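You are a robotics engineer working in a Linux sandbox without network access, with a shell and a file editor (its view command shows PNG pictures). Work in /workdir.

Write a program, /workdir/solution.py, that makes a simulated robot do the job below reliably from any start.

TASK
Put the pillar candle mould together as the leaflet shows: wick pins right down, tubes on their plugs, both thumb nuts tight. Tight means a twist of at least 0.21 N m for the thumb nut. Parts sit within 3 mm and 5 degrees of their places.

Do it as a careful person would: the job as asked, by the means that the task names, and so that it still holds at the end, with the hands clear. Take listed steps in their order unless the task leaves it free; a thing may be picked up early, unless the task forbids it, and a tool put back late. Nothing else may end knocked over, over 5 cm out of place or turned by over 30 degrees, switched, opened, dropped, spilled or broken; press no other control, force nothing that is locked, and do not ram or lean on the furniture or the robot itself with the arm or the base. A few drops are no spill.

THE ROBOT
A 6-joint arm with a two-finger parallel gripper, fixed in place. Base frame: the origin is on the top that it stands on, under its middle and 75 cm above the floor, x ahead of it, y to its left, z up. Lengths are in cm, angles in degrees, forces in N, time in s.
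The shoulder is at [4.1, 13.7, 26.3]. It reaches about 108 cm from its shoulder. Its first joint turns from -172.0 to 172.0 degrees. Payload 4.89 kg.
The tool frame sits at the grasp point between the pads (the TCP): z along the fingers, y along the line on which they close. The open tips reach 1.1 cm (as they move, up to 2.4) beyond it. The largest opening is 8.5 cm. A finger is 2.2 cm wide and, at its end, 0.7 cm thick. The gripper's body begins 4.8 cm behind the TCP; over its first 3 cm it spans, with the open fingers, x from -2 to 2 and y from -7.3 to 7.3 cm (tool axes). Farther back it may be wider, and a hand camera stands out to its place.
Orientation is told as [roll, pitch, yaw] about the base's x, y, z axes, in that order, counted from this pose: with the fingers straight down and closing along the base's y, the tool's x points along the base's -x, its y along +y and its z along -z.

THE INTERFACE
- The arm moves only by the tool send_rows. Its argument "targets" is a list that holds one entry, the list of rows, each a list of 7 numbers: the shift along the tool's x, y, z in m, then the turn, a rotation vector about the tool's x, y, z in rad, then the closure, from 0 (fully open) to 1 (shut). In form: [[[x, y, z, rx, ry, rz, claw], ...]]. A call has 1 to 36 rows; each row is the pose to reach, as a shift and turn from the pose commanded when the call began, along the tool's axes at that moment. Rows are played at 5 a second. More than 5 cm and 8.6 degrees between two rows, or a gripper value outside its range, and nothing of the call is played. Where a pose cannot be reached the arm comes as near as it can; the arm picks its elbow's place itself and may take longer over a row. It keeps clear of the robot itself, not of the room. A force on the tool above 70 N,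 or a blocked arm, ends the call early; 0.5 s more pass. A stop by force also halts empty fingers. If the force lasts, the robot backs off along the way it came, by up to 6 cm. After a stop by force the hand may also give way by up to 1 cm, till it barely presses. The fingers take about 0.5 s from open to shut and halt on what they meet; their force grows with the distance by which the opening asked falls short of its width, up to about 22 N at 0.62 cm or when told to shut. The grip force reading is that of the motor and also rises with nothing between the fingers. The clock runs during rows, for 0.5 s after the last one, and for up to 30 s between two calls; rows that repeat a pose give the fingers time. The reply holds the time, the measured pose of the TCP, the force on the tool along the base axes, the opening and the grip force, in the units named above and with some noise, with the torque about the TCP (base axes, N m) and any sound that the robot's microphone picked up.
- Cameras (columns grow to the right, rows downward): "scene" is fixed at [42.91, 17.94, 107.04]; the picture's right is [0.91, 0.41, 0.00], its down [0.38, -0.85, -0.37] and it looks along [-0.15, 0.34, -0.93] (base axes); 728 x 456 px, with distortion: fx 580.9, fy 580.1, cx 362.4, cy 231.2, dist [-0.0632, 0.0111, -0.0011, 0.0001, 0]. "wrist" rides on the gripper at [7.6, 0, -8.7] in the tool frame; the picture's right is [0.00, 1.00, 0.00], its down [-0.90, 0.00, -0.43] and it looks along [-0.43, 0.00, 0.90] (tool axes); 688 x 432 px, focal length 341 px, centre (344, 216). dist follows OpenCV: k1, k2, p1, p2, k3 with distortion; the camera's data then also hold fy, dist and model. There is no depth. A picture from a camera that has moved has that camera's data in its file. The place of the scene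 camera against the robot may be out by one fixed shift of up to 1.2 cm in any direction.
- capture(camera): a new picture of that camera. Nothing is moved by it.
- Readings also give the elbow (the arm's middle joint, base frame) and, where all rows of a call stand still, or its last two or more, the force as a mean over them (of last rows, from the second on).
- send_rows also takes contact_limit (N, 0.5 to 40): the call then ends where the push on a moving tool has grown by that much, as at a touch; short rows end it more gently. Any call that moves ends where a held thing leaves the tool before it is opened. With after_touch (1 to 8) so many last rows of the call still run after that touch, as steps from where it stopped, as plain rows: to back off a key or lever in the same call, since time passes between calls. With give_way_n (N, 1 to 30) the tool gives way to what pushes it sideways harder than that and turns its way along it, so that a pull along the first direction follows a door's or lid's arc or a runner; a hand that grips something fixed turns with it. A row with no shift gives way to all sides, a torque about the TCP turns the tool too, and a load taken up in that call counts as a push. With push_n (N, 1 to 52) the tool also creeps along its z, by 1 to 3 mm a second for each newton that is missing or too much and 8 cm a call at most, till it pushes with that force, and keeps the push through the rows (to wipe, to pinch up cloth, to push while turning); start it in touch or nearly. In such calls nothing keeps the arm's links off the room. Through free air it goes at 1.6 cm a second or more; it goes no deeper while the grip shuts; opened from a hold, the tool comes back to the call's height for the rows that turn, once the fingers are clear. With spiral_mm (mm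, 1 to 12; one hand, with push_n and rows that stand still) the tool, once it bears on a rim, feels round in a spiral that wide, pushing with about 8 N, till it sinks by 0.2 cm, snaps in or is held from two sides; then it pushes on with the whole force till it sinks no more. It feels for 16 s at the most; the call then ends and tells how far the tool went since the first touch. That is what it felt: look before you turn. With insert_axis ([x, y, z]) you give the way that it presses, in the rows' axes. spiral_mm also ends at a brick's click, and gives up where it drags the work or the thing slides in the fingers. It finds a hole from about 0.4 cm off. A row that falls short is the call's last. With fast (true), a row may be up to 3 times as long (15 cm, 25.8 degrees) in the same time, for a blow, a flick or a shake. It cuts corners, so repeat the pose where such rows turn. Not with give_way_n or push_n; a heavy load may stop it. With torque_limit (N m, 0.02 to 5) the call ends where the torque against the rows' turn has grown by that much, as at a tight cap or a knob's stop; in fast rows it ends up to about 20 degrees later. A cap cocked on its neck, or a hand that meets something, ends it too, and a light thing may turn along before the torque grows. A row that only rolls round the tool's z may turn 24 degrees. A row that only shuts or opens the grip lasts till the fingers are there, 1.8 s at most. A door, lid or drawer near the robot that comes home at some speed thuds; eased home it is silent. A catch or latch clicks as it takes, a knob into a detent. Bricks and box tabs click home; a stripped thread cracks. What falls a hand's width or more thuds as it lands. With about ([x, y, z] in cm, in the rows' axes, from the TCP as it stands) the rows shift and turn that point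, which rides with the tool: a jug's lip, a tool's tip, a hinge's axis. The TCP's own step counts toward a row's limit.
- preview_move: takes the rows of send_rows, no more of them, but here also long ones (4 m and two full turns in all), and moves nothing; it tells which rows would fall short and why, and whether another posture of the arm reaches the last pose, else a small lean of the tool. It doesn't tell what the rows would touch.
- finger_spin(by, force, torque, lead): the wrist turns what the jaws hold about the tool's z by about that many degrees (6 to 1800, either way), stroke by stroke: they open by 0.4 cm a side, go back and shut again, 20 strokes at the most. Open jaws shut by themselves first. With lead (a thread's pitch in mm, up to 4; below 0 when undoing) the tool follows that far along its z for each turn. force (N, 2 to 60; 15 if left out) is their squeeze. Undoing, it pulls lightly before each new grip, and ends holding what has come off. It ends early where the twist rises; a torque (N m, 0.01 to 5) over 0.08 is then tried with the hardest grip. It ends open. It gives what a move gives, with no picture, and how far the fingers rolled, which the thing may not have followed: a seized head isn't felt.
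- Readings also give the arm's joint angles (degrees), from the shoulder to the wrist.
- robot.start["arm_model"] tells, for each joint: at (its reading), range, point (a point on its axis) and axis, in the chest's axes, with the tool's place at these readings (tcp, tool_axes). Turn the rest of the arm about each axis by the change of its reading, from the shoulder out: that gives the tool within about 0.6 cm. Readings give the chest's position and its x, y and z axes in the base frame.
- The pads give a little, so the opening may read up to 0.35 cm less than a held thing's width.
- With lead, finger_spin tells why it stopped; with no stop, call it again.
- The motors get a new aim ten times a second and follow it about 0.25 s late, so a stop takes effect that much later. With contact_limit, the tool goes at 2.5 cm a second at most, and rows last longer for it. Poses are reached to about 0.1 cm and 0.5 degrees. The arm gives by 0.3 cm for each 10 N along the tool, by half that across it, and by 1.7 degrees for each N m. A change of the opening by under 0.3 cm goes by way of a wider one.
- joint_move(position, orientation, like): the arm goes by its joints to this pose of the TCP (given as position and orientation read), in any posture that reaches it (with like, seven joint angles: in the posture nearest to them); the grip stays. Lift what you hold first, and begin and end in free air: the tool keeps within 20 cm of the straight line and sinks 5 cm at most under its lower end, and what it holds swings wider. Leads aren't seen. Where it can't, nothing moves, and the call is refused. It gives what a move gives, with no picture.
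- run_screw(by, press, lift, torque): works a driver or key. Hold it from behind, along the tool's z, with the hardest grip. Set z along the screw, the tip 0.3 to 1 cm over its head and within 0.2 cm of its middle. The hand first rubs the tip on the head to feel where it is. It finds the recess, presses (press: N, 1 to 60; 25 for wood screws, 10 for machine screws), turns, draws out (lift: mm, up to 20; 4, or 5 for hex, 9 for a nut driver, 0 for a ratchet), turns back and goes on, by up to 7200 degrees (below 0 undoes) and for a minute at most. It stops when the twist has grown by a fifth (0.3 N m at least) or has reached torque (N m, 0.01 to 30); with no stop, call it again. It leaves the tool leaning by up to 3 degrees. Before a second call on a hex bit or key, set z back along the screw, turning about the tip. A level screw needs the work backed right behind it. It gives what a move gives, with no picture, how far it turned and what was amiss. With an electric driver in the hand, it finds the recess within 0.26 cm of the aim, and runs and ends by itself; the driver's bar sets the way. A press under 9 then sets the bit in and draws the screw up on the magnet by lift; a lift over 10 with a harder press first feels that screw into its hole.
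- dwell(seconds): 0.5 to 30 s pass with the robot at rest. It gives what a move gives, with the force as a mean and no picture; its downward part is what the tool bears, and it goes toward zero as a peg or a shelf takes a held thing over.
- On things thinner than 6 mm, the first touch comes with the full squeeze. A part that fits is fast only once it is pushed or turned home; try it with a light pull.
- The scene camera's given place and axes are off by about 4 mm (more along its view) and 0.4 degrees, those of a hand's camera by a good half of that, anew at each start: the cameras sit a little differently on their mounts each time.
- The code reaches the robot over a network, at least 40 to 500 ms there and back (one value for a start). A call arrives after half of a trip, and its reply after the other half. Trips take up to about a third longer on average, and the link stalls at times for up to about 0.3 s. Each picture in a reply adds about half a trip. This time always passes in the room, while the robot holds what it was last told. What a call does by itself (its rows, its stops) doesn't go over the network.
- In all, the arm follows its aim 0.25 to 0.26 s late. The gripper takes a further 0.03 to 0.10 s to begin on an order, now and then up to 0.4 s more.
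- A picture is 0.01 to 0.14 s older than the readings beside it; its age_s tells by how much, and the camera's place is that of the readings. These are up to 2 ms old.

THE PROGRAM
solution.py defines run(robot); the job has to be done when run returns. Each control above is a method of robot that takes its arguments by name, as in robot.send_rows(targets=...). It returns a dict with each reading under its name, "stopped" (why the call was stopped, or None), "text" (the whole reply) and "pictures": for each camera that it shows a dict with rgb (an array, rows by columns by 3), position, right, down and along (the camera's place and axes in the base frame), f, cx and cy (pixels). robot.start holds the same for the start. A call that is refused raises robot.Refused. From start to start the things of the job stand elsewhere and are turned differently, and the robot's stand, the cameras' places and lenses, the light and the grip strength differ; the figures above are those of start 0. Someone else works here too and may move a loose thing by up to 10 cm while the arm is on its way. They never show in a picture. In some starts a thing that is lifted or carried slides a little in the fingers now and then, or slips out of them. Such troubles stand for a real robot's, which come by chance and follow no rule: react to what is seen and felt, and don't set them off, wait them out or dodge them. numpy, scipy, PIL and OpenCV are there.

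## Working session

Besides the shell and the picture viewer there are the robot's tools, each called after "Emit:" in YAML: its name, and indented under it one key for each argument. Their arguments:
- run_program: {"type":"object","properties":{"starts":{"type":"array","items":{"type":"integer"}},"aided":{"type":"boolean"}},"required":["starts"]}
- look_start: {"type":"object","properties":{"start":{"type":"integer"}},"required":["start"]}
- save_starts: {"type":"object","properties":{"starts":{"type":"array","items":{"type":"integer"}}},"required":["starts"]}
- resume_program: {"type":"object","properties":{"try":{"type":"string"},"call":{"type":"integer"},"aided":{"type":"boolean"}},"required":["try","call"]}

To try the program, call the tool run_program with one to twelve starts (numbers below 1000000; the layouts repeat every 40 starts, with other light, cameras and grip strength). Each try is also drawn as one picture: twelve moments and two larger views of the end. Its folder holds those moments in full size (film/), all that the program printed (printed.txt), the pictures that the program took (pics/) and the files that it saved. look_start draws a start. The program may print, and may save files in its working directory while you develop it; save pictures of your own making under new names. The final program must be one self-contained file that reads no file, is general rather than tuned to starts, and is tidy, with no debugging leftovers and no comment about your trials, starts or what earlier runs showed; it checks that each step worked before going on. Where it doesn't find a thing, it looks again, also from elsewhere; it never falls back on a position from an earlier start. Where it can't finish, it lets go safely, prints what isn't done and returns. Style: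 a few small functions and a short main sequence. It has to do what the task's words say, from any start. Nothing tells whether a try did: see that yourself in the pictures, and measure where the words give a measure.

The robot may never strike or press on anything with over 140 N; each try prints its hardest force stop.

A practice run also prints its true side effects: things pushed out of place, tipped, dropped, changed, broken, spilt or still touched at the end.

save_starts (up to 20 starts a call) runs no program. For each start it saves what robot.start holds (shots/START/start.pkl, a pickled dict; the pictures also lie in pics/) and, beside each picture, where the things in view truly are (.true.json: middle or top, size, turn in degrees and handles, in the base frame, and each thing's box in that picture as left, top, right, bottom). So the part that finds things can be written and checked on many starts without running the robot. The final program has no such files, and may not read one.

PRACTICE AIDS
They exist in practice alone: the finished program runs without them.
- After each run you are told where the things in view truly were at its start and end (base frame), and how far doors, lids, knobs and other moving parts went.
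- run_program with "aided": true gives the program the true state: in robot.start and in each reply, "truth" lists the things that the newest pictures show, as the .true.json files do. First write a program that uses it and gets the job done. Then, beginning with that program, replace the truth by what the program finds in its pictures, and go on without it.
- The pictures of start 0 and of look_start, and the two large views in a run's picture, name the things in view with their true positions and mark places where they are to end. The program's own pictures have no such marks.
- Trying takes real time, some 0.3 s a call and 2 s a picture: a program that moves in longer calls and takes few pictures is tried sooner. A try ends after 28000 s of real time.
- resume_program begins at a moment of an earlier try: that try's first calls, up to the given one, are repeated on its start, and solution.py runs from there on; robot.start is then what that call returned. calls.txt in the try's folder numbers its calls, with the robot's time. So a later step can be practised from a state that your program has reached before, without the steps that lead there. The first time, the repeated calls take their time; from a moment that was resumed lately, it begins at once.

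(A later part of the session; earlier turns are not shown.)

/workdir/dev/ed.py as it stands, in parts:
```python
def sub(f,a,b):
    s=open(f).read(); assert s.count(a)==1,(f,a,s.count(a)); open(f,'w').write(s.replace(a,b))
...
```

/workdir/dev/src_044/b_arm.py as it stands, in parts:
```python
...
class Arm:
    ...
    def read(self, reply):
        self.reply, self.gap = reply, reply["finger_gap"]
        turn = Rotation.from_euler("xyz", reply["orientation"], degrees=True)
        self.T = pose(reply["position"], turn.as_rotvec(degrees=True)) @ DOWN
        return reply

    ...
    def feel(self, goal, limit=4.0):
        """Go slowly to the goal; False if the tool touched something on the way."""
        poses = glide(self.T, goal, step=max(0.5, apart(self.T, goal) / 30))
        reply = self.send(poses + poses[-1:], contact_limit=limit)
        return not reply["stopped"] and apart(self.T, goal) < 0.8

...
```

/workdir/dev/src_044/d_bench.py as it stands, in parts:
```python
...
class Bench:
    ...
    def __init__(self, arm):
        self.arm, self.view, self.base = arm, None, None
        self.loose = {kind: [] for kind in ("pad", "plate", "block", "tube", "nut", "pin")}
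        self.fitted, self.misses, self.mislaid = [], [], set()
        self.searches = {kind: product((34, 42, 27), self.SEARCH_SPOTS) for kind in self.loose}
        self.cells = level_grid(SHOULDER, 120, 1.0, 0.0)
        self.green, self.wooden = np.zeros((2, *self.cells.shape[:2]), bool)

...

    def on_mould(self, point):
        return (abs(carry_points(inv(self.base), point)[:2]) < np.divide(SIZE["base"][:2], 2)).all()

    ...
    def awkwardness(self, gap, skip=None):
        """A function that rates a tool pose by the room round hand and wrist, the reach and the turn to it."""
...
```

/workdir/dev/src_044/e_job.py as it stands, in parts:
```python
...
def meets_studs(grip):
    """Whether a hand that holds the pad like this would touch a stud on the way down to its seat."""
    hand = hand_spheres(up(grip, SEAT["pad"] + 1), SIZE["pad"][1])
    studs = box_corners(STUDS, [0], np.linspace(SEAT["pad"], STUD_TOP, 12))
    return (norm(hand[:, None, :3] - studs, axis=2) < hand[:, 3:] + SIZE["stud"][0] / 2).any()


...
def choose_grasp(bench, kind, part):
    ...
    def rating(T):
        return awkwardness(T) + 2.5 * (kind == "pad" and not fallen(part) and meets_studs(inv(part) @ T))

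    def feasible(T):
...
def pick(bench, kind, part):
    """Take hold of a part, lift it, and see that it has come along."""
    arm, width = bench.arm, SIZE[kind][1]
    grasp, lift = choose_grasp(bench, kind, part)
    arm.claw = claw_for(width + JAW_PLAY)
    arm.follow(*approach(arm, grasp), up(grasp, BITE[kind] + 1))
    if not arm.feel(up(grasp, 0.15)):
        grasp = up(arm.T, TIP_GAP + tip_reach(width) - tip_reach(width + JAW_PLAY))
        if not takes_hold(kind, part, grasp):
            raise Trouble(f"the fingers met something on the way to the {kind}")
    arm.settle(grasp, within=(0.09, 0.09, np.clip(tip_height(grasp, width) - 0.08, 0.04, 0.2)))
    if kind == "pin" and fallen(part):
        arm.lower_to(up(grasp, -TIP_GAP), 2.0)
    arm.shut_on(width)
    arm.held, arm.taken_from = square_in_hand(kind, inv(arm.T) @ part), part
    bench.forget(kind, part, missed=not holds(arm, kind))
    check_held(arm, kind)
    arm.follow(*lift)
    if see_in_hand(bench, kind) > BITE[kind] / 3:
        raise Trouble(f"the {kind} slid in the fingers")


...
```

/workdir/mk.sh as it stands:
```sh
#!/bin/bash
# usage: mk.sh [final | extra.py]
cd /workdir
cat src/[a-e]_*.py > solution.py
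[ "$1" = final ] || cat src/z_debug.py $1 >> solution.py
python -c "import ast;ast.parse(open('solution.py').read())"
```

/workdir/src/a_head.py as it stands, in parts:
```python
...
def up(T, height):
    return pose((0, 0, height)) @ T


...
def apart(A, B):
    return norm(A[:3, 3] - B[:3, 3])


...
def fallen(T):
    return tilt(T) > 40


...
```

```bash
cd /workdir && cat src/c_vision.py
```

```text
# ---------------------------------------------------------------- pictures

def tip_reach(gap):
    """How far the fingertips reach beyond the TCP at this opening."""
    return np.interp(gap, (0, 3.0, 4.1, 5.4, 6.5, 8.5), (2.41, 2.39, 2.24, 2.03, 1.76, 1.08))


def greenish(rgb):
    red, green, blue = np.moveaxis(np.asarray(rgb, float), -1, 0)
    return (green > red + 3) & (green > 60) & (1.88 * green > red + blue) & (blue > 0.75 * green) \
        & (blue < 1.1 * green)


class View:
    """A picture of the hand camera, balanced so that the bench top always has one colour."""

    BENCH = np.float32([115, 145, 138])

    def __init__(self, picture, tool, gap, camera, balance=None):
        rgb = np.asarray(picture["rgb"], np.float32)
        bench = rgb[::4, ::4][greenish(rgb[::4, ::4])]
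        if len(bench) > 500:
            balance = self.BENCH / np.median(bench, axis=0)
        self.balance = balance
        self.rgb = rgb if balance is None else rgb * balance
        self.tool, self.camera = tool, camera
        self.focal, self.centre = picture["f"], np.array([picture["cx"], picture["cy"]]) - 0.5
        self.clear = self.beside_fingers(gap)

    def beside_fingers(self, gap):
        mask = np.zeros(self.rgb.shape[:2], np.uint8)
        mask[2:-2, 2:-2] = 1
        half, tip = gap / 2, tip_reach(gap)
        for side in (-1, 1):
            end = box_corners((-1.2, 1.25), (half - 0.08, half + 0.85), (tip + 0.1,))
            root = box_corners((-1.2, 1.4), (half - 0.08, half + 1.7), (tip - 3.8,))
            links = box_corners((-1.0, 1.9), (half + 0.1, half + 5.0), (tip - 4.2, tip - 6.5))
            for corners in (np.vstack([end, root]), links):
                self.blank(mask, carry_points(inv(self.camera), corners * (1, side, 1)))
        return mask

    def blank(self, mask, corners):
        cv2.fillConvexPoly(mask, cv2.convexHull(self.pixels(corners).astype(np.int32)), 0)

    def beside(self, things):
        """This view without what these things hide."""
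        view, mask = copy(self), self.clear.copy()
        for kind, T in things:
            self.blank(mask, carry_points(self.from_base() @ T, corners_of(kind)))
        view.clear = cv2.erode(mask, np.ones((7, 7)))
        return view

    def pixels(self, seen):
        return seen[..., :2] / np.maximum(seen[..., 2:], 0.1) * self.focal + self.centre

    def from_base(self):
        return inv(self.tool @ self.camera)

    def shows(self, pixels):
        limit = np.array(self.clear.shape[::-1]) - 1
        index = np.clip(np.round(pixels), 0, limit).astype(int)
        return self.clear[index[..., 1], index[..., 0]] > 0

    def sample(self, points):
        """Colours at a grid of base-frame points, and which of them are in sight."""
        pixels = self.pixels(carry_points(self.from_base(), points)).astype(np.float32)
        return cv2.remap(self.rgb, pixels, None, cv2.INTER_LINEAR), self.shows(pixels)

    def plan(self, height, cell):
        """The picture redrawn from above on a level plane: points, colours, in sight."""
        eye = self.tool @ self.camera
        reach = min(1.25 * (eye[2, 3] - height), 50.0)
        middle = eye[:3, 3] + eye[:3, 2] * (eye[2, 3] - height)
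        points = level_grid(middle, reach, cell, height)
        return (points, *self.sample(points))


def level_grid(middle, reach, cell, height):
    x, y = np.meshgrid(*(m + np.arange(-reach, reach, cell) for m in middle[:2]))
    return np.stack([x, y, np.full_like(x, height)], axis=-1)


def hues(rgb):
    """How much lighter, redder and bluer than the bench top a balanced picture is."""
    red, green, blue = np.moveaxis(np.log((rgb + 4) / (View.BENCH + 4)), -1, 0)
    return green, red - green, blue - green


def coloured(rgb, kind):
    """Where a balanced picture has the colour of this kind of thing."""
    light, red, blue = hues(rgb)
    if kind == "bench":
        return (abs(red) < 0.09) & (abs(blue) < 0.09) & (light > -0.8)
    if kind == "base":
        return (red > 0.13) & (red < 0.42) & (abs(blue) < 0.14) & (light > -0.5)
    if kind == "pad":
        return (red > 0.72) & (blue < 0.1)
    if kind == "plate":
        return (blue > 0.2) & (red < 0.05)
    if kind == "block":
        return (red > 0.3) & (red < 0.72) & (blue < -0.2)
    if kind == "boss":
        return (red > 0.25) & (red < 0.75) & (blue < -0.68)
    return (light < -0.65) & (red > 0.08) & (red < 0.45) & (abs(blue) < 0.22)


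# ---------------------------------------------------------------- outlines and their fit

def edge(start, end, weights):
    """Samples of a straight edge: point, tangent, and the colour mix that is higher on its left."""
    start, run = np.array(start, float), np.subtract(end, start)
    count = int(2.5 * norm(run)) + 1
    shares = (np.arange(count)[:, None] + 0.5) / count
    return np.c_[start + shares * run, np.tile([*run / norm(run), *weights], (count, 1))]


def ring(x, radius, z, weights, count=24):
    """Samples of a circle; the colour mix is higher inside it."""
    angle = np.arange(count) * 2 * np.pi / count
    cos, sin, zero = np.cos(angle), np.sin(angle), np.zeros(count)
    return np.c_[x + radius * cos, radius * sin, zero + z, -sin, cos, zero,
                 np.tile(weights, (count, 1))]


def slab(kind, eye, weights, near, far):
    """A block's outline, at one height on the sides that face the eye and another elsewhere."""
    corners = np.array([(-1, -1), (1, -1), (1, 1), (-1, 1), (-1, -1)]) * SIZE[kind][:2] / 2
    sides = []
    for start, end in zip(corners, corners[1:]):
        z = near if ((eye[:2] - start) @ (start + end) > 0) == (eye[2] > 0) else far
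        sides.append(edge((*start, z), (*end, z), weights))
    return np.vstack(sides)


def drum(radius, low, high, eye, weights):
    """The silhouette of a cylinder between these heights; the colour mix is higher inside it."""
    lower, upper = (ring(0, radius, z, np.sign(eye[2] - z) * weights, 36) for z in (low, high))
    side_shows, right = lower[:, :2] @ eye[:2] > radius ** 2, radius * direction(heading(eye) + 90)[:2]
    edges = [lower[side_shows != (eye[2] < low)], upper[side_shows != (eye[2] > high)]]
    if abs(eye[2]) < norm(eye[:2]):
        edges += [edge((*right, low), (*right, high), weights), edge((*-right, high), (*-right, low), weights)]
    return np.vstack(edges)


def relief(kind, eye):
    """The edges that tell the upper side of pad or plate from the lower: plugs, or the rim's inside."""
    if kind == "pad":
        return np.vstack([ring(x, 1.52, 1.3, (1.5, 0, 0)) for x in PLUGS])
    return np.vstack([edge((-8 * side, 2.45 * side, 1.3), (8 * side, 2.45 * side, 1.3), (0, 0.5, 1))
                      for side in (-1, 1)])


def outline(kind, eye):
    """The edges that a thing shows to an eye at this place in its own frame."""
    above = eye[2] > 0
    face, mirror = (SIZE[kind][2], 1) if above else (0.0, -1)
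    if kind == "base":
        edges = [slab(kind, eye, (1.5, -0.75, 0), 2.16, 2.16)]
    elif kind == "block":
        edges = [slab(kind, eye, (1, 0, -1), 0.0, face)]
        edges += [ring(x, 0.3, face, (-1, 0, 0.3), 12) for x in SLOTS]
    elif kind == "pad":
        edges = [slab(kind, eye, (0.7, -1, 0), 0.0, 0.6)]
        edges += [ring(x, 0.48, face, (-1, 0.5, 0)) for x in STUDS]
        edges += [ring(x, 0.5 if above else 0.25, 1.3 * above, (-1.5, 0, 0), 12) for x in PLUGS]
    elif kind == "plate":
        edges = [border := slab(kind, eye, (0, -2, 1.9), 0.0, 0.5)]
        border[(abs(border[:, 0]) < 8.55) & (border[:, 2] > 0), 2] = RIM_TOP
        edges += [ring(x, 0.48, face, (0.5, 0, -1)) for x in STUDS]
        edges += [ring(x, 1.34, face, (0.3, 0.4, -1)) for x in PLUGS]
    elif kind == "tube":
        edges = [ring(0, 2.05, face, (1.6, -0.8, 0), 36), ring(0, 1.8, face, (-1.4, 0.4, 0))]
    else:
        edges = [drum(1.47, 0.55, 1.7, eye, mirror * np.array((0, -0.5, 0)))]
        if abs(eye[2]) > 0.5 * norm(eye):
            edges.append(ring(0, 0.455, face, (-0.5,) * 3))
            edges += [] if above else [ring(0, 0.85, 0.0, (0.5, 0.5, 0))]
    return np.vstack(edges) * ([1] * 6 + [mirror] * 3)


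def find_edges(view, to_camera, samples, reach):
    """For each sample its pixel, its normal, the offset of the edge along that, and if found."""
    pixels = view.pixels(carry_points(to_camera, samples[:, :3]))
    along = view.pixels(carry_points(to_camera, samples[:, :3] + 0.01 * samples[:, 3:6])) - pixels
    along /= norm(along, axis=1, keepdims=True) + 1e-9
    normal = along[:, ::-1] * (-1, 1)
    steps = np.arange(-reach - 1, reach + 1.01, 0.25)
    lines = pixels[:, None] + normal[:, None] * steps[:, None]
    colours = sum(cv2.remap(view.rgb, (lines + k * along[:, None]).astype(np.float32), None,
                            cv2.INTER_CUBIC, borderMode=cv2.BORDER_REPLICATE) for k in (-1, 0, 1))
    level = np.einsum("nsc,nc->ns", colours / 3, samples[:, 6:])
    fall = (level[:, :-6] - level[:, 6:]) * view.shows(lines[:, 3:-3])
    best, row = np.argmax(fall[:, 1:-1], axis=1) + 1, np.arange(len(fall))
    before, peak, after = fall[row, best - 1], fall[row, best], fall[row, best + 1]
    found = (peak >= np.maximum(before, after)) & (peak > 7) & view.shows(pixels)
    nudge = 0.125 * (before - after) / np.minimum(before - 2 * peak + after, -1e-6)
    return pixels, normal, steps[best + 3] + nudge * found, found


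def fit_edges(kind, views, to_camera, spread, reaches):
    """Unknowns, of about this spread, that lay the outline on the pictures; and how well (0..1)."""
    spread = np.array(spread, float)
    values, nudges = np.zeros(len(spread)), np.eye(len(spread)) * 1e-3
    for reach in reaches:
        slopes, offsets, in_sight, total = [], [], 0, 0
        for view in views:
            M = to_camera(values, view)
            samples = outline(kind, inv(M)[:3, 3])
            pixels, normal, offset, found = find_edges(view, M, samples, reach)
            moved = [view.pixels(carry_points(to_camera(values + n, view), samples[:, :3]))
                     for n in nudges]
            slopes.append((((moved - pixels) * normal).sum(2).T * 1e3)[found])
            offsets.append(offset[found])
            in_sight, total = in_sight + view.shows(pixels).sum(), total + len(pixels)
        slopes, offsets, change = np.vstack(slopes), np.concatenate(offsets), 0 * values
        for scale in np.geomspace(1.5 * reach, max(0.6, reach / 3), 5):
            weighted = slopes.T * 4 / (1 + ((offsets - slopes @ change) / scale) ** 2) ** 2
            change = np.linalg.solve(weighted @ slopes + np.diag(spread ** -2),
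                                     weighted @ offsets - values / spread ** 2)
        values = values + change
    return values, (abs(offsets - slopes @ change) < 1).sum() / max(in_sight, 0.4 * total)


def best_fit(fits):
    return max(fits, key=lambda fit: fit[-1])


def fit_pose(kind, view, guess, spread, reaches, axes=None):
    """The pose near the guess that suits the picture best, and how well (0..1).

    The spread counts along and about the given axes, or else the thing's own."""
    axes = guess if axes is None else axes
    inner, to_camera = inv(axes) @ guess, view.from_base()

    def placed(values):
        return axes @ pose(values[:3], values[3:]) @ inner
    values, match = fit_edges(kind, [view], lambda v, _: to_camera @ placed(v), np.maximum(spread, 1e-4), reaches)
    return placed(values), match


def calibrate(views, base):
    """The camera's true place on the hand and the base's pose, from several views of the base."""
    def unpack(values):
        return CAMERA @ pose(values[:3], values[3:6]), base @ flat(*values[6:])

    def to_camera(values, view):
        camera, placed = unpack(values)
        return inv(view.tool @ camera) @ placed
    spread = (0.3, 0.3, 0.3, 0.4, 0.4, 0.2, 1, 1, 0.005, 2)
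    values, match = fit_edges("base", views, to_camera, spread, (10, 6, 3, 2, 1.5))
    return (*unpack(values), match)


# ---------------------------------------------------------------- finding things

def oblong_guesses(view, kind):
    length, width, height = SIZE[kind]
    points, rgb, in_sight = view.plan(max(height, 1.4), 0.25)
    mask = ndimage.binary_closing(coloured(rgb, kind) & in_sight, iterations=2)
    labels, _ = ndimage.label(ndimage.binary_opening(ndimage.binary_fill_holes(mask), iterations=5))
    for label in np.flatnonzero(np.bincount(labels.ravel())[1:] / 16 > 0.5 * length * width) + 1:
        middle, sides, yaw = cv2.minAreaRect(points[labels == label][:, :2].astype(np.float32))
        hidden = length - max(sides)
        if -3.5 < hidden < 0.4 * length and -1.8 < min(sides) - width < 3.0:
            for shift in (0, -hidden / 2, hidden / 2) if hidden > 0.5 else (0,):
                yield flat(*middle, 0.0, yaw + 90 * (sides[1] > sides[0])) @ flat(shift, 0)


def round_guesses(view, kind):
    cell = 0.15
    points, rgb, in_sight = view.plan(SIZE[kind][2], cell)
    radius, brass = cell * np.hypot(*np.mgrid[-20:21, -20:21]), coloured(rgb, "boss")
    if kind == "tube":
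        level = np.clip((2 * rgb[..., 0] - rgb[..., 1] - 85) / 50, 0, 1)
        inside, around = abs(radius - 1.92) < 0.13, abs(abs(radius - 1.92) - 0.4) < 0.12
    else:
        level = coloured(rgb, kind) | brass
        inside, around = radius < 1.4, abs(radius - 2.5) < 0.4
    score = cv2.filter2D((level * in_sight).astype(np.float32), -1,
                         inside / inside.sum() - around / around.sum())
    peaks = (score == ndimage.maximum_filter(score, 19)) & (score > (0.25 if kind == "tube" else 0.42))
    for spot in points[peaks][np.argsort(-score[peaks])][:8]:
        if kind == "tube":
            yield flat(*spot[:2])
        elif in_sight[near := norm(points - spot, axis=-1) < 2].all():
            yield from nut_guesses(spot, points[brass & near])


def nut_guesses(spot, brass):
    """The ways a nut may rest here: leaning, upright, or, where its brass boss shows, fallen over."""
    rests = [(1.2, 47, yaw) for yaw in range(0, 360, 45)]
    if len(brass) < 12:
        rests += [(0.85, 0, 0)]
    else:
        rests += [(0.85, 180, 0)]
        rests += [(1.43, 90, heading(spot - brass.mean(0)) + yaw) for yaw in range(-40, 41, 20)]
    return [flat(*spot[:2], z, yaw) @ pose(turn=(0, lean, 0)) @ flat(0, 0, -0.85) for z, lean, yaw in rests]


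def hidden_by(view, things, points):
    """Which points of a plan lie behind these things."""
    eye, mask = (view.tool @ view.camera)[:3, 3], np.zeros(points.shape[:2], np.uint8)
    for kind, T in things:
        rays = carry_points(T, corners_of(kind)) - eye
        shadow = eye + rays * (points[0, 0] - eye)[2] / np.minimum(rays[:, 2:], -1) - points[0, 0]
        cells = shadow[:, :2] / (points[1, 1] - points[0, 0])[:2]
        cv2.fillConvexPoly(mask, cv2.convexHull(cells.round().astype(np.int32)), 1)
    return mask > 0


def steeliness(rgb):
    """About 1 for bare steel, and about 0 for the bench, wood, the pad and the plate."""
    _, red, blue = hues(rgb)
    return np.maximum(np.min([red + 1.25 * blue, 1.5 * red, (0.95 - red) / 3.5], axis=0) / 0.17, -0.2)


def steel_lines(rgb, hidden):
    """Maps (0..1) of where a plan may show a thin steel line, and of what no pin would lie beside."""
    ground = ndimage.grey_opening(cv2.blur(steeliness(rgb), (3, 3)), (7, 7))
    hidden = hidden | (ground > 0.7)
    lines = np.clip(steeliness(rgb) - ground, 0, 1) * ~hidden
    return np.dstack([lines + UNSURE * hidden, lines])


def steel_patches(rgb, hidden):
    """Maps (0..1) of the steel-grey patches in a plan, and of what no tube would lie beside."""
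    light, red, blue = hues(smooth := cv2.blur(rgb, (3, 3)))
    patches = np.clip(red / 0.14, 0, 1) * ((red < 0.33) & (blue > -0.075) & (light > -1.0) & ~hidden)
    return np.dstack([patches, np.where(hidden, UNSURE, np.maximum(patches, ~coloured(smooth, "bench")))])


def lying(view, kind, standing, cell=0.13):
    """Poses of the tubes or pins that lie on their side among these standing things, best first."""
    _, width, length = SIZE[kind]
    points, rgb, in_sight = view.plan(0.7 * width, cell)

    def behind(*kinds):
        return hidden_by(view, [thing for thing in standing if thing[0] in kinds], points)
    maps = np.float32(steel_lines(rgb, behind("stud", "pin") | behind("base") & ~behind("pad") | ~in_sight)
                      if kind == "pin" else steel_patches(rgb * in_sight[..., None], behind(*SIZE)))
    size, aside, fits = maps.shape[1::-1], round((width / 2 + 0.35) / cell), []
    centre, middle = (np.array(size) - 1) / 2, points.mean((0, 1))
    for yaw in range(0, 180, 2):
        turned = cv2.warpAffine(maps, cv2.getRotationMatrix2D(centre, yaw, 1), size, borderValue=(0, 1))
        bar = cv2.blur(turned[..., 0], (round(length / cell), round(width / cell)))
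        strip = cv2.blur(turned[..., 1], (round(length / cell), 3))
        _, match, _, spot = cv2.minMaxLoc(bar[aside:-aside] - np.maximum(strip[:-2 * aside], strip[2 * aside:]))
        x, y = (spot - centre + (0, aside)) * cell
        if match > 0.43:
            fits.append((flat(*middle[:2], width / 2, yaw) @ pose((x + length / 2, y, 0), (0, -90, 0)), match))
    return distinct(kind, fits)


def pin_contrast(view, pin):
    """How clearly a steel line shows along a pin (0..1)."""
    across = np.cross(pin[:3, 2], (view.tool @ view.camera - pin)[:3, 3])
    line = carry_points(pin, box_corners([0], [0], np.linspace(0, SIZE["pin"][2], 56)))
    rgb, in_sight = view.sample(line[:, None] + np.outer((-0.5, 0.5, -0.15, 0, 0.15), across / norm(across)))
    level = steeliness(rgb)
    line, ground = level[:, 2:].mean(1), level[:, :2].max(1)
    return (np.maximum(np.tanh(line - ground), UNSURE * (line > 0.7)) * in_sight.all(1)).mean()


def triangulate_pin(views, seen):
    """The pose of a fallen pin that the first view shows as if it lay on the bench, and how well it fits."""
    eye = (views[0].tool @ views[0].camera)[:3, 3]
    rays = carry_points(seen, [(0, 0, 0), (0, 0, SIZE["pin"][2])]) - eye

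    def placed(values):
        """The pin with its ends raised and moved sideways, and slid along itself, by these amounts."""
        foot, head = eye + rays * (1 + values[:2, None] / rays[:, 2:]) + np.outer(values[2:4], seen[:3, 1])
        lean = heading((head[2] - foot[2], norm((head - foot)[:2])))
        return (flat(*(foot + head) / 2, heading(head - foot)) @ pose(turn=(0, lean, 0))
                @ flat(0, 0, values[4] - SIZE["pin"][2] / 2))

    def misfit(values):
        return -sum(pin_contrast(view, placed(values)) for view in views)
    values = min(np.array(list(product(*[np.arange(0, 7.1, 0.5)] * 2, [0], [0], [0]))), key=misfit)
    for step in (0.5, 0.2):
        simplex = np.vstack([values, values + step * np.diag((1, 1, 0.3, 0.3, 1))])
        values = minimize(misfit, values, method="Nelder-Mead", options={"initial_simplex": simplex, "maxfev": 200}).x
    pin = placed(values)
    return seen if values[:2].max() < 0.6 else pin, min(pin_contrast(view, pin) for view in views)


def distinct(kind, fits):
    """The poses of these fits, best first, without those that show one thing twice."""
    found = []
    for T, _ in sorted(fits, key=lambda fit: -fit[1]):
        if all(offset(kind, T, other) > max(0.6 * SIZE[kind][0], 0.45 * SIZE[kind][2]) for other in found):
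            found.append(T)
    return found


def on_bench(view, kind, T):
    """Whether bare bench shows round the thing, as it does not round a drawing or a patch of floor."""
    around = ring(0, 1.0, 0.0, (0, 0, 0), 36)[None, :, :3] * (np.array(SIZE[kind]) / 2 + (5 if kind in FLAT else 2.5))
    rgb, in_sight = view.sample(carry_points(T @ flat(0, 0, SIZE[kind][2] / 2), around) * (1, 1, 0))
    return (coloured(rgb, "bench") & in_sight).sum() > (20 if kind == "base" else 0.3 * max(in_sight.sum(), 12))


def fit_resting(view, kind, guess, rough):
    """Fit a thing that rests on the bench; pad and plate may lie tilted on their rest."""
    if kind in FLAT:
        axes, spread, reaches = guess, (1, 1, 1, 10, 4, 4), (14, 9, 6, 4, 2.5, 2)
    else:
        axes, reaches = flat(*middle_of(kind, guess)), (12, 7, 4, 2.5, 2)
        spread = (1, 1, 0, 0, 0, 15 * norm(guess[:2, 2]) if kind in ROUND else 4)
    if not rough or kind == "tube":
        spread, reaches = np.divide(spread, 3), (3.5, 2.5, 2)
    return fit_pose(kind, view, guess, spread, reaches, axes)


def shows_relief(view, kind, T):
    to_camera = view.from_base() @ T
    pixels, _, _, found = find_edges(view, to_camera, relief(kind, inv(to_camera)[:3, 3]), 2)
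    return found.sum() / max(view.shows(pixels).sum(), 20)


def detect(view, kind, known=()):
    """Poses of the things of this kind that rest on the bench in this view, best first."""
    guesses = list((round_guesses if kind in ROUND else oblong_guesses)(view, kind))
    if kind in FLAT:
        guesses = [T @ pose((0, 0, 0.8 + abs(roll) / 30), (roll, 0, 0))
                   for T in guesses for roll in range(-30, 31, 15)]
        guesses += [T @ overturn(kind) for T in guesses]
    fits = [fit_resting(view, kind, T, False) for T in known if kind in FLAT or not fallen(T)]
    fits += [fit_resting(view, kind, T, True) for T in guesses]
    fits = [(T, match) for T, match in fits
            if match > (0.5 if kind in FLAT else 0.6) and -1 < T[2, 3] < 5 and on_bench(view, kind, T)]
    if kind in FLAT:
        fits = [(T, match + (0.5 if fallen(T) else shows_relief(view, kind, T)) / 2) for T, match in fits]
    return distinct(kind, fits)


def pin_stands(view, pin, unseen):
    """Whether a pin stands in this slot of the block: it shows as a darker line across the wood."""
    hole = carry_points(pin, (0, 0, SIZE["block"][2] - SLOT_FLOOR))
    away = hole - (view.tool @ view.camera)[:3, 3]
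    patch = box_corners(np.linspace(0.5, 1.7, 10), np.linspace(-0.7, 0.7, 15), [0]).reshape(10, 15, 3)
    rgb, in_sight = view.sample(carry_points(flat(*hole, heading(away)), patch))
    if not in_sight.all() or not 0.15 < norm(away[:2]) / -away[2] < 1.3:
        return unseen
    red, _, blue = rgb.mean(0).T
    return red[5:10].min() < 0.95 * min(red[:4].max(), red[-4:].max()) and blue[5:10].max() < 1.4 * np.median(blue)


def pin_slide(view, held):
    """How far a held pin has slid down: between the pads it shows as a dark band with a sharp end."""
    along = np.arange(carry_points(inv(held), (0, 0, 2.1))[2], SIZE["pin"][2] + 1, 0.05)
    line = np.stack(np.broadcast_arrays(0.0, [[-0.05, 0, 0.05]], along[:, None]), axis=-1)
    level = view.sample(carry_points(view.tool @ held, line))[0].mean((1, 2))
    ends = level[5:] > np.clip(level[:-5] + 25, 60, 100)
    return SIZE["pin"][2] - along[np.argmax(ends) + 4] if ends.any() else 0.0


def pose_in_hand(view, kind, held):
    """The pose of a held part in the tool frame; it may have slid down since it was last seen."""
    if tilt(DOWN @ held) > (45 if kind in FLAT else 30):
        return held
    if kind == "pin":
        slide = pin_slide(view, held)
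        return held @ flat(0, 0, -slide * (abs(slide) > 0.8))
    spread = (0.05, 0.02, 0.2, 0, 0.1, 0) if kind in ROUND else (0.4, 0.08, 0.3, 1, 3, 1)
    reaches = (4, 2.5, 2) if kind in ROUND else (10, 6, 4, 2.5, 2)
    T, match = best_fit(fit_pose(kind, view, up(view.tool @ held, -slide), spread, reaches)
                        for slide in np.arange(0, BITE[kind], 0.25))
    return inv(view.tool) @ T if match > 0.35 else held


def bench_bearing(picture):
    """The direction from the robot in which the fixed camera sees the green bench top."""
    points = level_grid(SHOULDER, 90, 2.0, 0.0).reshape(-1, 3)
    seen = (points - picture["position"]) @ np.c_[picture["right"], picture["down"], picture["along"]]
    pixels = seen[:, :2] / np.maximum(seen[:, 2:], 1) * picture["f"] + (picture["cx"], picture["cy"])
    rgb = cv2.blur(np.asarray(picture["rgb"]), (5, 5))
    inside = ((pixels >= 0) & (pixels < rgb.shape[1::-1])).all(1) & (seen[:, 2] > 1)
    inside &= norm((points - SHOULDER)[:, :2], axis=1) < 90
    columns, rows = pixels[inside].astype(int).T
    green = points[inside][greenish(rgb[rows, columns])]
    return heading(green.mean(0) - SHOULDER) if len(green) > 20 else None
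```

```bash
cd /workdir && cat src/z_debug.py dev/x_117.py; cat dev/ed.py; ls runs | tail -20
```

```text
# ======== development logging (not part of the final program)
import pickle, sys, traceback
np.set_printoptions(precision=2, suppress=True, linewidth=200)
_run = run
_LOG = []; _VIEWS = []
def _log(*a): _LOG.append(' '.join(str(x) for x in a))
def _p(T): return f"({T[0,3]:.2f} {T[1,3]:.2f} {T[2,3]:.2f} y{heading(T[:,0]):.1f} t{tilt(T):.1f})"
def _h(H): A = DOWN @ H; return f"{A[:3,3]}{turn_of(A)}"
_NAMES = {'red sealing pad': 'pad', 'blue pouring plate': 'plate', 'wick pin': 'pin', 'mould tube': 'tube', 'thumb nut': 'nut', 'mould base': 'base', 'pin block': 'block', 'plate rest': 'rest'}
_SKIP = ('t','position','orientation','wrist_force','ft_torque','finger_gap','finger_force','joint angles','elbow','chest position','chest axes',"joints allow a turn about the tool's z of")
class _Spy:
    def __init__(s, robot): s.r = robot; s.start = robot.start; s.Refused = robot.Refused; s.n = 0; s.seen = set(); s.truth = []; s.held = None
    def __getattr__(s, name):
        def call(**kw):
            if s.n > 800: raise RuntimeError('too many calls')
            r = getattr(s.r, name)(**kw); s.n += 1
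            f = sys._getframe(1); st = []
            while f and len(st) < 3:
                if f.f_code.co_name not in ('send', 'w', '<genexpr>', '<lambda>'): st.append(f.f_code.co_name)
                f = f.f_back
            ex = [l[:260] for l in r['text'].split('\n') if l.split(':')[0] not in _SKIP]
            ex = [e[:17] + ' TOUCH' if 'as much as was asked' in e else e.replace('mean force: ', 'mF') for e in ex]
            if 'position' in r:
                _log(f"  #{s.n}", '<'.join(st), r['t'], r['position'], r['orientation'], 'F', r['wrist_force'], 'Tq', r['ft_torque'], 'gap', r['finger_gap'], *ex)
            else: _log(f"  #{s.n}", '<'.join(st), *ex)
            for t in r.get('truth') or []:
                key = (t['name'], tuple(t['centre']), t.get('tilt'), t.get('yaw'))
                if key not in s.seen and t['name'] in _NAMES: s.seen = {k for k in s.seen if k[0] != key[0] or norm(np.subtract(k[1], key[1])) > 2.5} | {key}; _log('    TRUE', _NAMES[t['name']], t['centre'], 'y', t['yaw'], 't', t['tilt'], t['foot_top_z'])
            if r.get('truth'): s.truth = [dict(t, name=_NAMES[t['name']]) for t in r['truth'] if t['name'] in _NAMES]
            if r.get('truth') and 'position' in r:
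                if r['finger_force'] > 8 and r['finger_gap'] > 0.2:
                    T = pose(r["position"], Rotation.from_euler("xyz", r["orientation"], degrees=True).as_rotvec(degrees=True))
                    c = [(norm(np.array(t['centre']) - T[:3, 3] + (0, 0, 3)), i) for i, t in enumerate(s.truth) if t['name'] in BITE and abs(SIZE[t['name']][1] - r['finger_gap']) < 0.4]
                    if c and min(c)[0] < 8 and st[0] != 'spin':
                        t = s.truth[min(c)[1]]; h = carry_points(inv(T), t['centre'])
                        if s.held is not None and norm(h - s.held) > 0.17: _log(f"* SLID {t['name']} {h - s.held} t{t['tilt']} #{s.n} {st[0]}"); s.held = h
                        if s.held is None: s.held = h
                else: s.held = None
            return r
        return call
def _wrap(owner, name, fmt):
    f = owner[name] if isinstance(owner, dict) else getattr(owner, name)
    def w(*a, **k):
        try: r = f(*a, **k)
        except Trouble as e:
            if not getattr(e, 'told', 0): _log('!! TROUBLE in', name, e); e.told = 1
            raise
        m = fmt(r, *a, **k)
        if m: _log(m)
        return r
    owner.__setitem__(name, w) if isinstance(owner, dict) else setattr(owner, name, w)
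_G = globals()
def _look(v, b):
    _VIEWS.append(dict(n=b.arm.robot.n, tool=v.tool, gap=b.arm.gap, camera=v.camera, base=b.base, loose={k: list(x) for k, x in b.loose.items()}, fitted=list(b.fitted), held=b.arm.held, taken=b.arm.taken_from, mislaid=set(b.mislaid), bare=np.packbits(b.wooden), wood=1, green=np.packbits(b.green), truth=b.arm.robot.truth, by=sys._getframe(2).f_code.co_name, loc={k: x for k, x in sys._getframe(2).f_locals.items() if k in ('kind', 'held', 'x')}))
_wrap(Bench, 'look', _look)
_MOVES = []
_send = Arm.send
def _send2(a, poses, **o):
    T0 = a.T; r = _send(a, poses, **o); _MOVES.append((a.robot.n, T0, poses[-1], a.T, o, r['stopped'])); return r
_send2.__code__ = _send2.__code__.replace(co_name='send'); Arm.send = _send2
_wrap(Bench, 'note', lambda r, b, v: '   saw ' + ' '.join(k + _p(T) for k in r for T in r[k]))
_wrap(_G, 'calibrate', lambda r, *a: f"* calib {(inv(CAMERA)@r[0])[:3,3]}{turn_of(inv(CAMERA)@r[0])} base{_p(r[1])} m{r[2]:.2f}")
_wrap(_G, 'choose_grasp', lambda r, b, k, part: f"   grasp {k} {_p(part)} held {_h(square_in_hand(k, inv(r[0])@part))} room {posture(r[0])[2]:.1f} clear {b.clearance(skip=part)(arm_spheres(r[0],SIZE[k][1]+JAW_PLAY),0.5).min():.2f} wrist {b.clearance(skip=part)(wrist_spheres(r[0]),0.5).min():.1f}")
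_wrap(_G, 'lay_down', lambda r, b, k: f"* laid {k} #{b.arm.robot.n}")
_wrap(_G, 'press_home', lambda r, b, k, *a: f"* pressed {r:.2f}")
_wrap(_G, 'insert', lambda *a: None)
_wrap(_G, 'locate', lambda *a: None)
_wrap(_G, 'pick', lambda r, b, k, *a: f"* picked {k} {_h(b.arm.held)} #{b.arm.robot.n}")
_wrap(_G, 'fit_pose', lambda r, k, vs, g, *a, **kw: (sys._getframe(2).f_code.co_name == 'inspect' or sys._getframe(4).f_code.co_name == 'watch_base' and sys._getframe(2).f_code.co_name != 'fit_resting') and f"   insp {k} {(inv(g)@r[0])[:3,3]}{turn_of(inv(g)@r[0])} m{r[1]:.2f}")
_wrap(Bench, 'inspect', lambda r, b, k, *x: f"* {'ok' if r else 'BAD'} {k} #{b.arm.robot.n}")
_wrap(_G, 'see_in_hand', lambda r, b, k, *a: f"{'*' if r > 0.3 else '  '} inhand {k} {_h(b.arm.held)} d{r:.2f} #{b.arm.robot.n}")
_wrap(Arm, 'lower_to', lambda r, *a, **k: f"* left {r:.2f}")
_wrap(_G, 'spin', lambda r, b, *x: f"* s{b.arm.reply['fingers rolled']:.0f}{'T' if r[1] else b.arm.reply['stopped'] or ''}")
def run(robot):
    spy = _Spy(robot)
    try: _G.get('_dev', _run)(spy)
    except (Trouble, Failure) as e: _log('!! ENDED', e)
    except Exception: _log('!! CRASH', traceback.format_exc()[-900:])
    open('log.txt', 'w').write('\n'.join(_LOG) + '\n'); pickle.dump(_VIEWS, open('views.pkl', 'wb')); pickle.dump(_MOVES, open('moves.pkl', 'wb'))
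    for l in _LOG:
        if l.startswith('!!'): print(l[-400:])
def _dev(robot):
    bench = Bench(Arm(robot)); arm = bench.arm
    arm.camera = pose([7.581, -0.2785, -8.8026], [-20.0545, -19.5301, 88.4073])
    bench.base = flat(19.0, 51.2, 0, 45); bench.fitted = list(STEPS[:6]); bench.mislaid = {'tube'}
    bench.note(bench.look())
    for spot in bench.SEARCH_SPOTS[:3]: bench.scan((bench.base @ flat(*spot))[:3, 3], 40)
    bench.watch_base()
    fit_part(bench, *STEPS[6])
def sub(f,a,b):
    s=open(f).read(); assert s.count(a)==1,(f,a,s.count(a)); open(f,'w').write(s.replace(a,b))
def swap(f,start,end,new):
    s=open(f).read(); i=s.index(start); j=s.index(end,i+1) if end else len(s); open(f,'w').write(s[:i]+new+s[j:])
A,B,C,D,E,Z=['/workdir/src/'+n for n in('a_head.py','b_arm.py','c_vision.py','d_bench.py','e_job.py','z_debug.py')]
042_start92
042_start93
042_start94
043_start100
043_start104
043_start91
043_start92
044_start112
044_start113
044_start114
044_start115
044_start116
044_start117
044_start118
044_start119
044_start134
044_start144
044_start95
044_start96
046_start117
```

```bash
cd /workdir && mkdir -p dev/src_046 && cp src/* dev/src_046/ && python - <<'EOF'
exec(open('dev/ed.py').read())
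sub(D,"self.fitted, self.misses, self.mislaid = [], [], set()","self.fitted, self.misses, self.blocked, self.mislaid = [], [], [], set()")
sub(D,"""    def on_mould(self, point):""","""    def setbacks(self, grasp):
        \"\"\"How often the fingers have met something on the way to a grasp like this.\"\"\"
        return sum(apart(grasp, T) < 1.5 and abs(grasp[:3, 1] @ T[:3, 1]) > 0.95 for T in self.blocked)

    def on_mould(self, point):""")
sub(E,"""        return awkwardness(T) + 2.5 * (kind == "pad" and not fallen(part) and meets_studs(inv(part) @ T))
""","""        cramped = kind == "pad" and not fallen(part) and meets_studs(inv(part) @ T)
        return awkwardness(T) + 2.5 * cramped + 4 * bench.setbacks(T)
""")
sub(E,"""    if not arm.feel(up(grasp, 0.15)):
        grasp =""","""    if not arm.feel(up(grasp, 0.15)):
        bench.blocked.append(grasp)
        grasp =""")
EOF
./mk.sh dev/x_117.py && echo ok
```

```text
ok
```

Emit:
resume_program:
  try: "044_start117"
  call: 199
  aided: true

```text
start 117: the program ran to its end; ended at 703 s after 100 calls; force stops 0; side effects: none; picture: runs/047_start117/film.png
truly, at the start (base frame, cm): red sealing pad middle [1.3, 35.7, 1.9], turned 152.0 degrees; blue pouring plate middle [-18.6, 30.5, 1.3], turned 131.0 degrees; wick pin middle [53.4, 71.4, 6.1], turned 66.0 degrees; mould tube middle [43.0, 49.6, 3.8], turned 102.0 degrees; wick pin middle [48.8, 73.5, 6.1], turned 66.0 degrees; mould tube middle [37.2, 61.9, 3.8], turned -156.0 degrees; wick pin middle [44.2, 75.5, 6.1], turned 66.0 degrees; mould tube middle [31.5, 81.9, 3.8], turned 7.0 degrees; thumb nut middle [10.8, 58.6, 0.9], turned 69.0 degrees; thumb nut middle [27.4, 70.5, 0.9], turned -133.0 degrees
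truly, at the end (base frame, cm): red sealing pad middle [18.9, 51.2, 2.9], turned -135.0 degrees; blue pouring plate middle [-18.6, 30.5, 1.3], turned 131.0 degrees; wick pin middle [23.5, 55.7, 6.1], turned 90.0 degrees; mould tube middle [14.5, 46.9, 6.6], turned 120.0 degrees; wick pin middle [19.1, 51.1, 6.1], turned 59.0 degrees; mould tube middle [19.2, 78.9, 2.0], turned 171.0 degrees; wick pin middle [14.5, 46.6, 6.1], turned 120.0 degrees; mould tube middle [18.9, 51.3, 6.6], turned 14.0 degrees; thumb nut middle [10.8, 58.6, 0.9], turned 69.0 degrees; thumb nut middle [26.6, 70.9, 0.9], turned -132.0 degrees; mould base middle [19.0, 51.2, 6.2], turned 45.0 degrees; leaflet middle [-3.2, 69.9, 13.3], turned 49.0 degrees; plate rest middle [-0.8, 31.7, 0.6], turned 63.0 degrees; pin block middle [48.6, 73.5, 1.3], turned 66.0 degrees
!! ENDED no tube was found
```

```bash
cd /workdir && cut -c1-230 runs/047_start117/log.txt | grep -v "can_follow" | head -150
```

```text
  #1 look<_dev<run taken
    TRUE pad [18.9, 51.2, 2.9] y -135.0 t 0 [2.2, 3.5]
    TRUE plate [-18.6, 30.5, 1.3] y 131.0 t 13 [0.0, 2.5]
    TRUE pin [23.5, 55.7, 6.1] y 90.0 t 3 [0.6, 11.6]
    TRUE tube [14.5, 46.9, 6.6] y 120.0 t 0 [2.8, 10.3]
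    TRUE pin [19.1, 51.1, 6.1] y 59.0 t 3 [0.6, 11.6]
    TRUE tube [19.2, 78.9, 2.0] y 171.0 t 90 [-0.4, 4.4]
    TRUE pin [14.5, 46.6, 6.1] y 120.0 t 3 [0.6, 11.6]
    TRUE tube [18.9, 51.3, 6.6] y 14.0 t 0 [2.8, 10.3]
    TRUE nut [10.8, 58.6, 0.9] y 69.0 t 0 [0.0, 1.7]
    TRUE nut [26.6, 70.9, 0.9] y -132.0 t 0 [0.0, 1.7]
    TRUE base [19.0, 51.2, 6.2] y 45.0 t 0 [0.0, 12.4]
    TRUE rest [-0.8, 31.7, 0.6] y 63.0 t 0 [0.0, 1.2]
    TRUE block [48.6, 73.5, 1.3] y 66.0 t 0 [0.0, 2.6]
   saw nut(26.55 71.05 -0.00 y0.0 t0.0) nut(10.79 58.74 -0.00 y0.0 t0.0)
  #3 follow<travel<aim_at 487.8 [6.86, 36.27, 24.07] [-0.1, -14.9, -159.9] F [0.2, -0.4, -0.5] Tq [0.01, -0.01, 0.03] gap 8.52 mF[-0.13, -0.29, 0.01]
  #4 look<look_at<scan taken
   saw plate(-18.57 30.65 0.51 y130.9 t13.4)
  #6 follow<travel<aim_at 495.0 [46.27, 67.71, 27.97] [-15.3, 14.6, -161.9] F [-0.1, -0.1, 0.1] Tq [-0.03, -0.02, 0.04] gap 8.52 mF[0.15, 0.25, -0.18]
  #7 look<look_at<scan taken
   saw block(48.68 73.58 0.00 y156.0 t0.0) nut(26.56 70.95 -0.00 y0.0 t0.0)
  #9 follow<travel<aim_at 500.8 [17.63, 55.59, 28.97] [0.0, 14.9, -160.2] F [0.0, 0.2, -0.5] Tq [0.01, -0.03, 0.01] gap 8.52 mF[-0.08, -0.24, 0.08]
  #10 look<look_at<scan taken
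   saw nut(26.54 71.01 -0.00 y0.0 t0.0) nut(10.77 58.69 -0.00 y0.0 t0.0)
  #12 follow<travel<aim_at 505.5 [19.03, 51.28, 19.41] [-0.2, 14.9, 175.0] F [0.6, 0.0, -0.5] Tq [-0.01, 0.02, 0.03] gap 8.52 mF[0.38, -0.11, -0.28]
  #13 look<look_at<watch_base taken
   insp base [ 0.01  0.12 -0.  ][-0.    0.   -0.06] m0.98
  #15 follow<travel<aim_at 510.9 [-7.57, 36.58, 22.21] [15.6, 15.0, -178.0] F [-0.4, 0.2, -0.2] Tq [0.04, 0.01, 0.01] gap 8.52 mF[-0.3, -0.13, -0.18]
  #16 look<look_at<scan taken
   saw plate(-18.49 30.68 0.59 y131.0 t13.5)
  #18 follow<travel<aim_at 518.4 [42.67, 73.9, 23.41] [-0.1, 15.0, -179.9] F [-0.7, -0.4, 0.0] Tq [0.02, 0.0, 0.0] gap 8.52 mF[0.08, 0.07, 0.13]
  #19 look<look_at<scan taken
   saw block(48.62 73.60 0.00 y156.0 t0.0) nut(26.50 70.99 -0.00 y0.0 t0.0)
  #21 follow<travel<aim_at 524.5 [16.55, 54.88, 23.07] [-0.1, 15.0, -180.0] F [-0.3, -0.5, 0.1] Tq [0.01, -0.01, -0.03] gap 8.52 mF[-0.24, -0.21, 0.13]
  #22 look<look_at<scan taken
   saw tube(20.81 84.84 2.05 y70.0 t90.0) nut(10.74 58.74 -0.00 y0.0 t0.0) nut(26.54 71.03 -0.00 y0.0 t0.0)
  #24 follow<travel<aim_at 530.4 [19.49, 76.73, 14.47] [-16.0, 24.6, -143.6] F [0.6, 0.0, -0.1] Tq [-0.02, 0.04, -0.02] gap 8.52 mF[-0.14, 0.14, -0.45]
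  #25 look<find_again<locate taken
   saw nut(26.49 70.94 -0.00 y0.0 t0.0)
  #27 follow<travel<aim_at 536.3 [49.68, 53.16, 23.31] [-0.1, 15.0, -159.8] F [0.0, -0.4, -0.2] Tq [0.01, -0.03, 0.02] gap 8.52 mF[0.35, -0.04, -0.04]
  #28 look<look_at<scan taken
   saw block(48.61 73.59 0.00 y156.1 t0.0)
  #30 follow<travel<aim_at 542.9 [25.71, 77.96, 22.23] [-15.0, 14.8, -162.2] F [-0.3, -0.1, -0.4] Tq [-0.04, 0.03, 0.02] gap 8.52 mF[-0.25, 0.38, -0.14]
  #31 look<look_at<scan taken
   saw nut(26.49 70.94 -0.00 y0.0 t0.0)
  #33 follow<travel<aim_at 549.3 [24.24, 33.32, 23.0] [0.0, 15.0, -160.1] F [0.1, 0.1, -0.3] Tq [-0.03, 0.0, 0.01] gap 8.52 mF[0.08, -0.24, -0.09]
  #34 look<look_at<scan taken
   saw nut(10.79 58.66 -0.00 y0.0 t0.0)
  #36 follow<travel<aim_at 555.4 [-9.59, 45.85, 23.15] [0.0, 15.3, -120.2] F [-0.2, -0.2, -1.1] Tq [-0.03, 0.01, 0.01] gap 8.52 mF[-0.14, 0.03, -0.12]
  #37 look<look_at<scan taken
   saw plate(-18.55 30.62 0.63 y131.0 t13.4)
  #39 follow<travel<aim_at 564.0 [61.52, 74.78, 22.23] [-15.3, 14.6, -161.6] F [-0.4, 0.7, 0.0] Tq [-0.01, -0.02, -0.02] gap 8.52 mF[0.1, 0.21, 0.0]
  #40 look<look_at<scan taken
   saw block(48.55 73.55 -0.00 y155.9 t0.0)
  #42 follow<travel<aim_at 570.6 [20.0, 51.78, 23.04] [-0.1, 15.3, -160.0] F [1.7, 0.5, -0.1] Tq [0.0, 0.0, -0.01] gap 8.52 mF[-0.22, 0.02, -0.1]
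  #43 look<look_at<scan taken
   saw nut(26.53 71.05 -0.00 y0.0 t0.0) nut(10.75 58.72 -0.00 y0.0 t0.0)
  #45 follow<travel<aim_at 576.8 [-8.85, 39.21, 30.14] [15.3, 14.8, -158.2] F [-0.4, 1.0, 0.1] Tq [0.03, 0.04, -0.05] gap 8.52 mF[-0.25, -0.39, 0.24]
  #46 look<look_at<scan taken
   saw plate(-18.48 30.66 0.61 y131.0 t13.4)
  #48 follow<travel<aim_at 584.5 [43.91, 74.86, 30.78] [0.2, 15.0, -159.7] F [0.5, 0.2, -0.1] Tq [0.0, -0.01, -0.03] gap 8.52 mF[0.55, 0.01, 0.03]
  #49 look<look_at<scan taken
   saw block(48.65 73.57 0.00 y155.8 t0.0) nut(26.57 70.99 -0.00 y0.0 t0.0)
  #51 follow<travel<aim_at 591.2 [17.82, 55.79, 31.16] [0.0, 14.7, -160.2] F [-0.4, 0.2, 0.6] Tq [0.04, -0.04, 0.01] gap 8.52 mF[-0.06, -0.13, -0.05]
  #52 look<look_at<scan taken
   saw nut(10.76 58.67 -0.00 y0.0 t0.0) nut(26.55 70.98 -0.00 y0.0 t0.0)
  #54 follow<travel<aim_at 597.7 [51.03, 53.54, 30.94] [-0.1, 15.0, -160.2] F [-0.1, -1.1, -0.1] Tq [-0.05, -0.02, -0.03] gap 8.52 mF[0.32, 0.02, -0.1]
  #55 look<look_at<scan taken
   saw block(48.63 73.59 -0.00 y156.0 t0.0)
  #57 follow<travel<aim_at 604.6 [24.38, 84.65, 30.93] [0.0, 15.0, -139.8] F [-0.3, 0.1, 0.4] Tq [0.01, 0.03, -0.04] gap 8.52 mF[-0.21, 0.24, -0.15]
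  #58 look<look_at<scan taken
   saw block(48.66 73.47 -0.00 y156.0 t0.0) nut(10.76 58.67 -0.00 y0.0 t0.0) nut(26.52 70.95 -0.00 y0.0 t0.0)
  #60 follow<travel<aim_at 611.6 [20.14, 40.63, 29.94] [15.4, 15.0, -138.0] F [-0.3, -0.2, -0.4] Tq [0.03, 0.0, 0.03] gap 8.52 mF[0.01, -0.27, -0.1]
  #61 look<look_at<scan taken
   saw nut(10.75 58.66 -0.00 y0.0 t0.0)
  #63 follow<travel<aim_at 617.8 [-8.81, 47.31, 31.06] [-0.1, 14.9, -119.8] F [-0.4, 0.4, -0.7] Tq [0.04, 0.02, -0.01] gap 8.52 mF[-0.35, 0.37, 0.03]
  #64 look<look_at<scan taken
   saw plate(-18.52 30.67 0.61 y131.0 t13.5) nut(10.74 58.74 -0.00 y0.0 t0.0)
  #66 follow<travel<aim_at 626.8 [63.87, 72.71, 30.08] [-15.4, 15.0, -162.1] F [0.4, -0.4, -0.8] Tq [0.0, -0.03, -0.02] gap 8.52 mF[0.44, 0.25, -0.09]
  #67 look<look_at<scan taken
   saw block(48.64 73.56 -0.00 y155.9 t0.0)
  #69 follow<travel<aim_at 633.4 [21.36, 52.21, 31.09] [-0.1, 14.8, -160.1] F [0.5, -0.2, -0.1] Tq [0.0, 0.0, -0.01] gap 8.52 mF[-0.34, -0.22, 0.29]
  #70 look<look_at<scan taken
   saw tube(20.63 86.97 2.05 y80.0 t90.0) nut(10.78 58.69 -0.00 y0.0 t0.0) nut(26.54 71.02 -0.00 y0.0 t0.0)
  #72 follow<travel<aim_at 640.1 [23.71, 84.65, 14.71] [0.0, -4.7, -160.0] F [-0.1, 0.0, -0.7] Tq [0.03, 0.02, -0.02] gap 8.52 mF[0.08, -0.06, -0.12]
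  #73 look<find_again<locate taken
   saw nut(26.52 70.97 -0.00 y0.0 t0.0)
  #75 follow<travel<aim_at 647.5 [-8.88, 30.77, 16.63] [0.2, 14.8, 180.0] F [0.4, -0.3, 0.1] Tq [0.0, 0.0, 0.02] gap 8.52 mF[0.03, -0.2, 0.33]
  #76 look<look_at<scan taken
   saw plate(-18.49 30.70 0.62 y131.0 t13.6)
  #78 follow<travel<aim_at 655.5 [41.33, 73.9, 16.23] [0.2, 15.1, 179.9] F [1.2, 1.0, 0.1] Tq [0.03, 0.01, 0.01] gap 8.52 mF[-0.11, 0.18, -0.11]
  #79 look<look_at<scan taken
   saw block(48.66 73.58 -0.00 y155.9 t0.0) nut(26.52 71.00 -0.00 y0.0 t0.0)
  #81 follow<travel<aim_at 661.7 [15.36, 54.81, 16.15] [-0.1, 14.8, -179.8] F [0.1, 0.4, 0.1] Tq [0.0, 0.0, 0.0] gap 8.52 mF[-0.27, -0.03, -0.34]
  #82 look<look_at<scan taken
   saw nut(26.53 71.05 -0.00 y0.0 t0.0) nut(10.76 58.75 -0.00 y0.0 t0.0)
  #84 follow<travel<aim_at 667.9 [48.52, 52.66, 16.47] [-0.2, 15.1, -179.9] F [-0.6, 0.1, 0.2] Tq [0.01, -0.01, 0.0] gap 8.52 mF[0.08, -0.03, 0.04]
  #85 look<look_at<scan taken
   saw block(48.64 73.56 -0.00 y156.1 t0.0)
  #87 follow<travel<aim_at 674.0 [26.58, 83.22, 15.74] [0.1, 0.0, 179.7] F [-0.1, 0.7, -0.2] Tq [0.0, -0.02, -0.01] gap 8.52 mF[-0.09, 0.36, -0.52]
  #88 look<look_at<scan taken
   saw nut(26.52 70.95 -0.00 y0.0 t0.0) nut(10.71 58.61 -0.00 y0.0 t0.0)
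  #90 follow<travel<aim_at 681.1 [23.1, 32.79, 16.23] [0.1, 14.9, 179.9] F [-0.6, -0.5, 0.3] Tq [0.03, 0.03, 0.0] gap 8.52 mF[-0.08, -0.12, 0.26]
  #91 look<look_at<scan taken
   saw 
  #93 follow<travel<aim_at 687.2 [-10.25, 44.75, 16.13] [0.1, 15.2, -139.6] F [-0.3, -0.2, -0.5] Tq [0.03, 0.01, 0.02] gap 8.52 mF[0.11, 0.04, -0.19]
  #94 look<look_at<scan taken
   saw plate(-18.53 30.63 0.62 y131.0 t13.3)
  #96 follow<travel<aim_at 695.9 [60.04, 75.41, 15.65] [-15.5, 15.0, -162.0] F [-0.4, -0.2, 0.7] Tq [-0.01, -0.01, -0.04] gap 8.52 mF[0.02, 0.13, -0.06]
  #97 look<look_at<scan taken
   saw block(48.56 73.56 -0.00 y155.9 t0.0)
  #99 follow<travel<aim_at 702.3 [18.61, 51.33, 16.48] [0.3, 14.7, -160.0] F [0.2, -0.1, -0.1] Tq [-0.01, 0.02, 0.03] gap 8.52 mF[0.25, 0.05, 0.08]
  #100 look<look_at<scan taken
   saw nut(26.50 71.06 -0.00 y0.0 t0.0)
!! ENDED no tube was found
```

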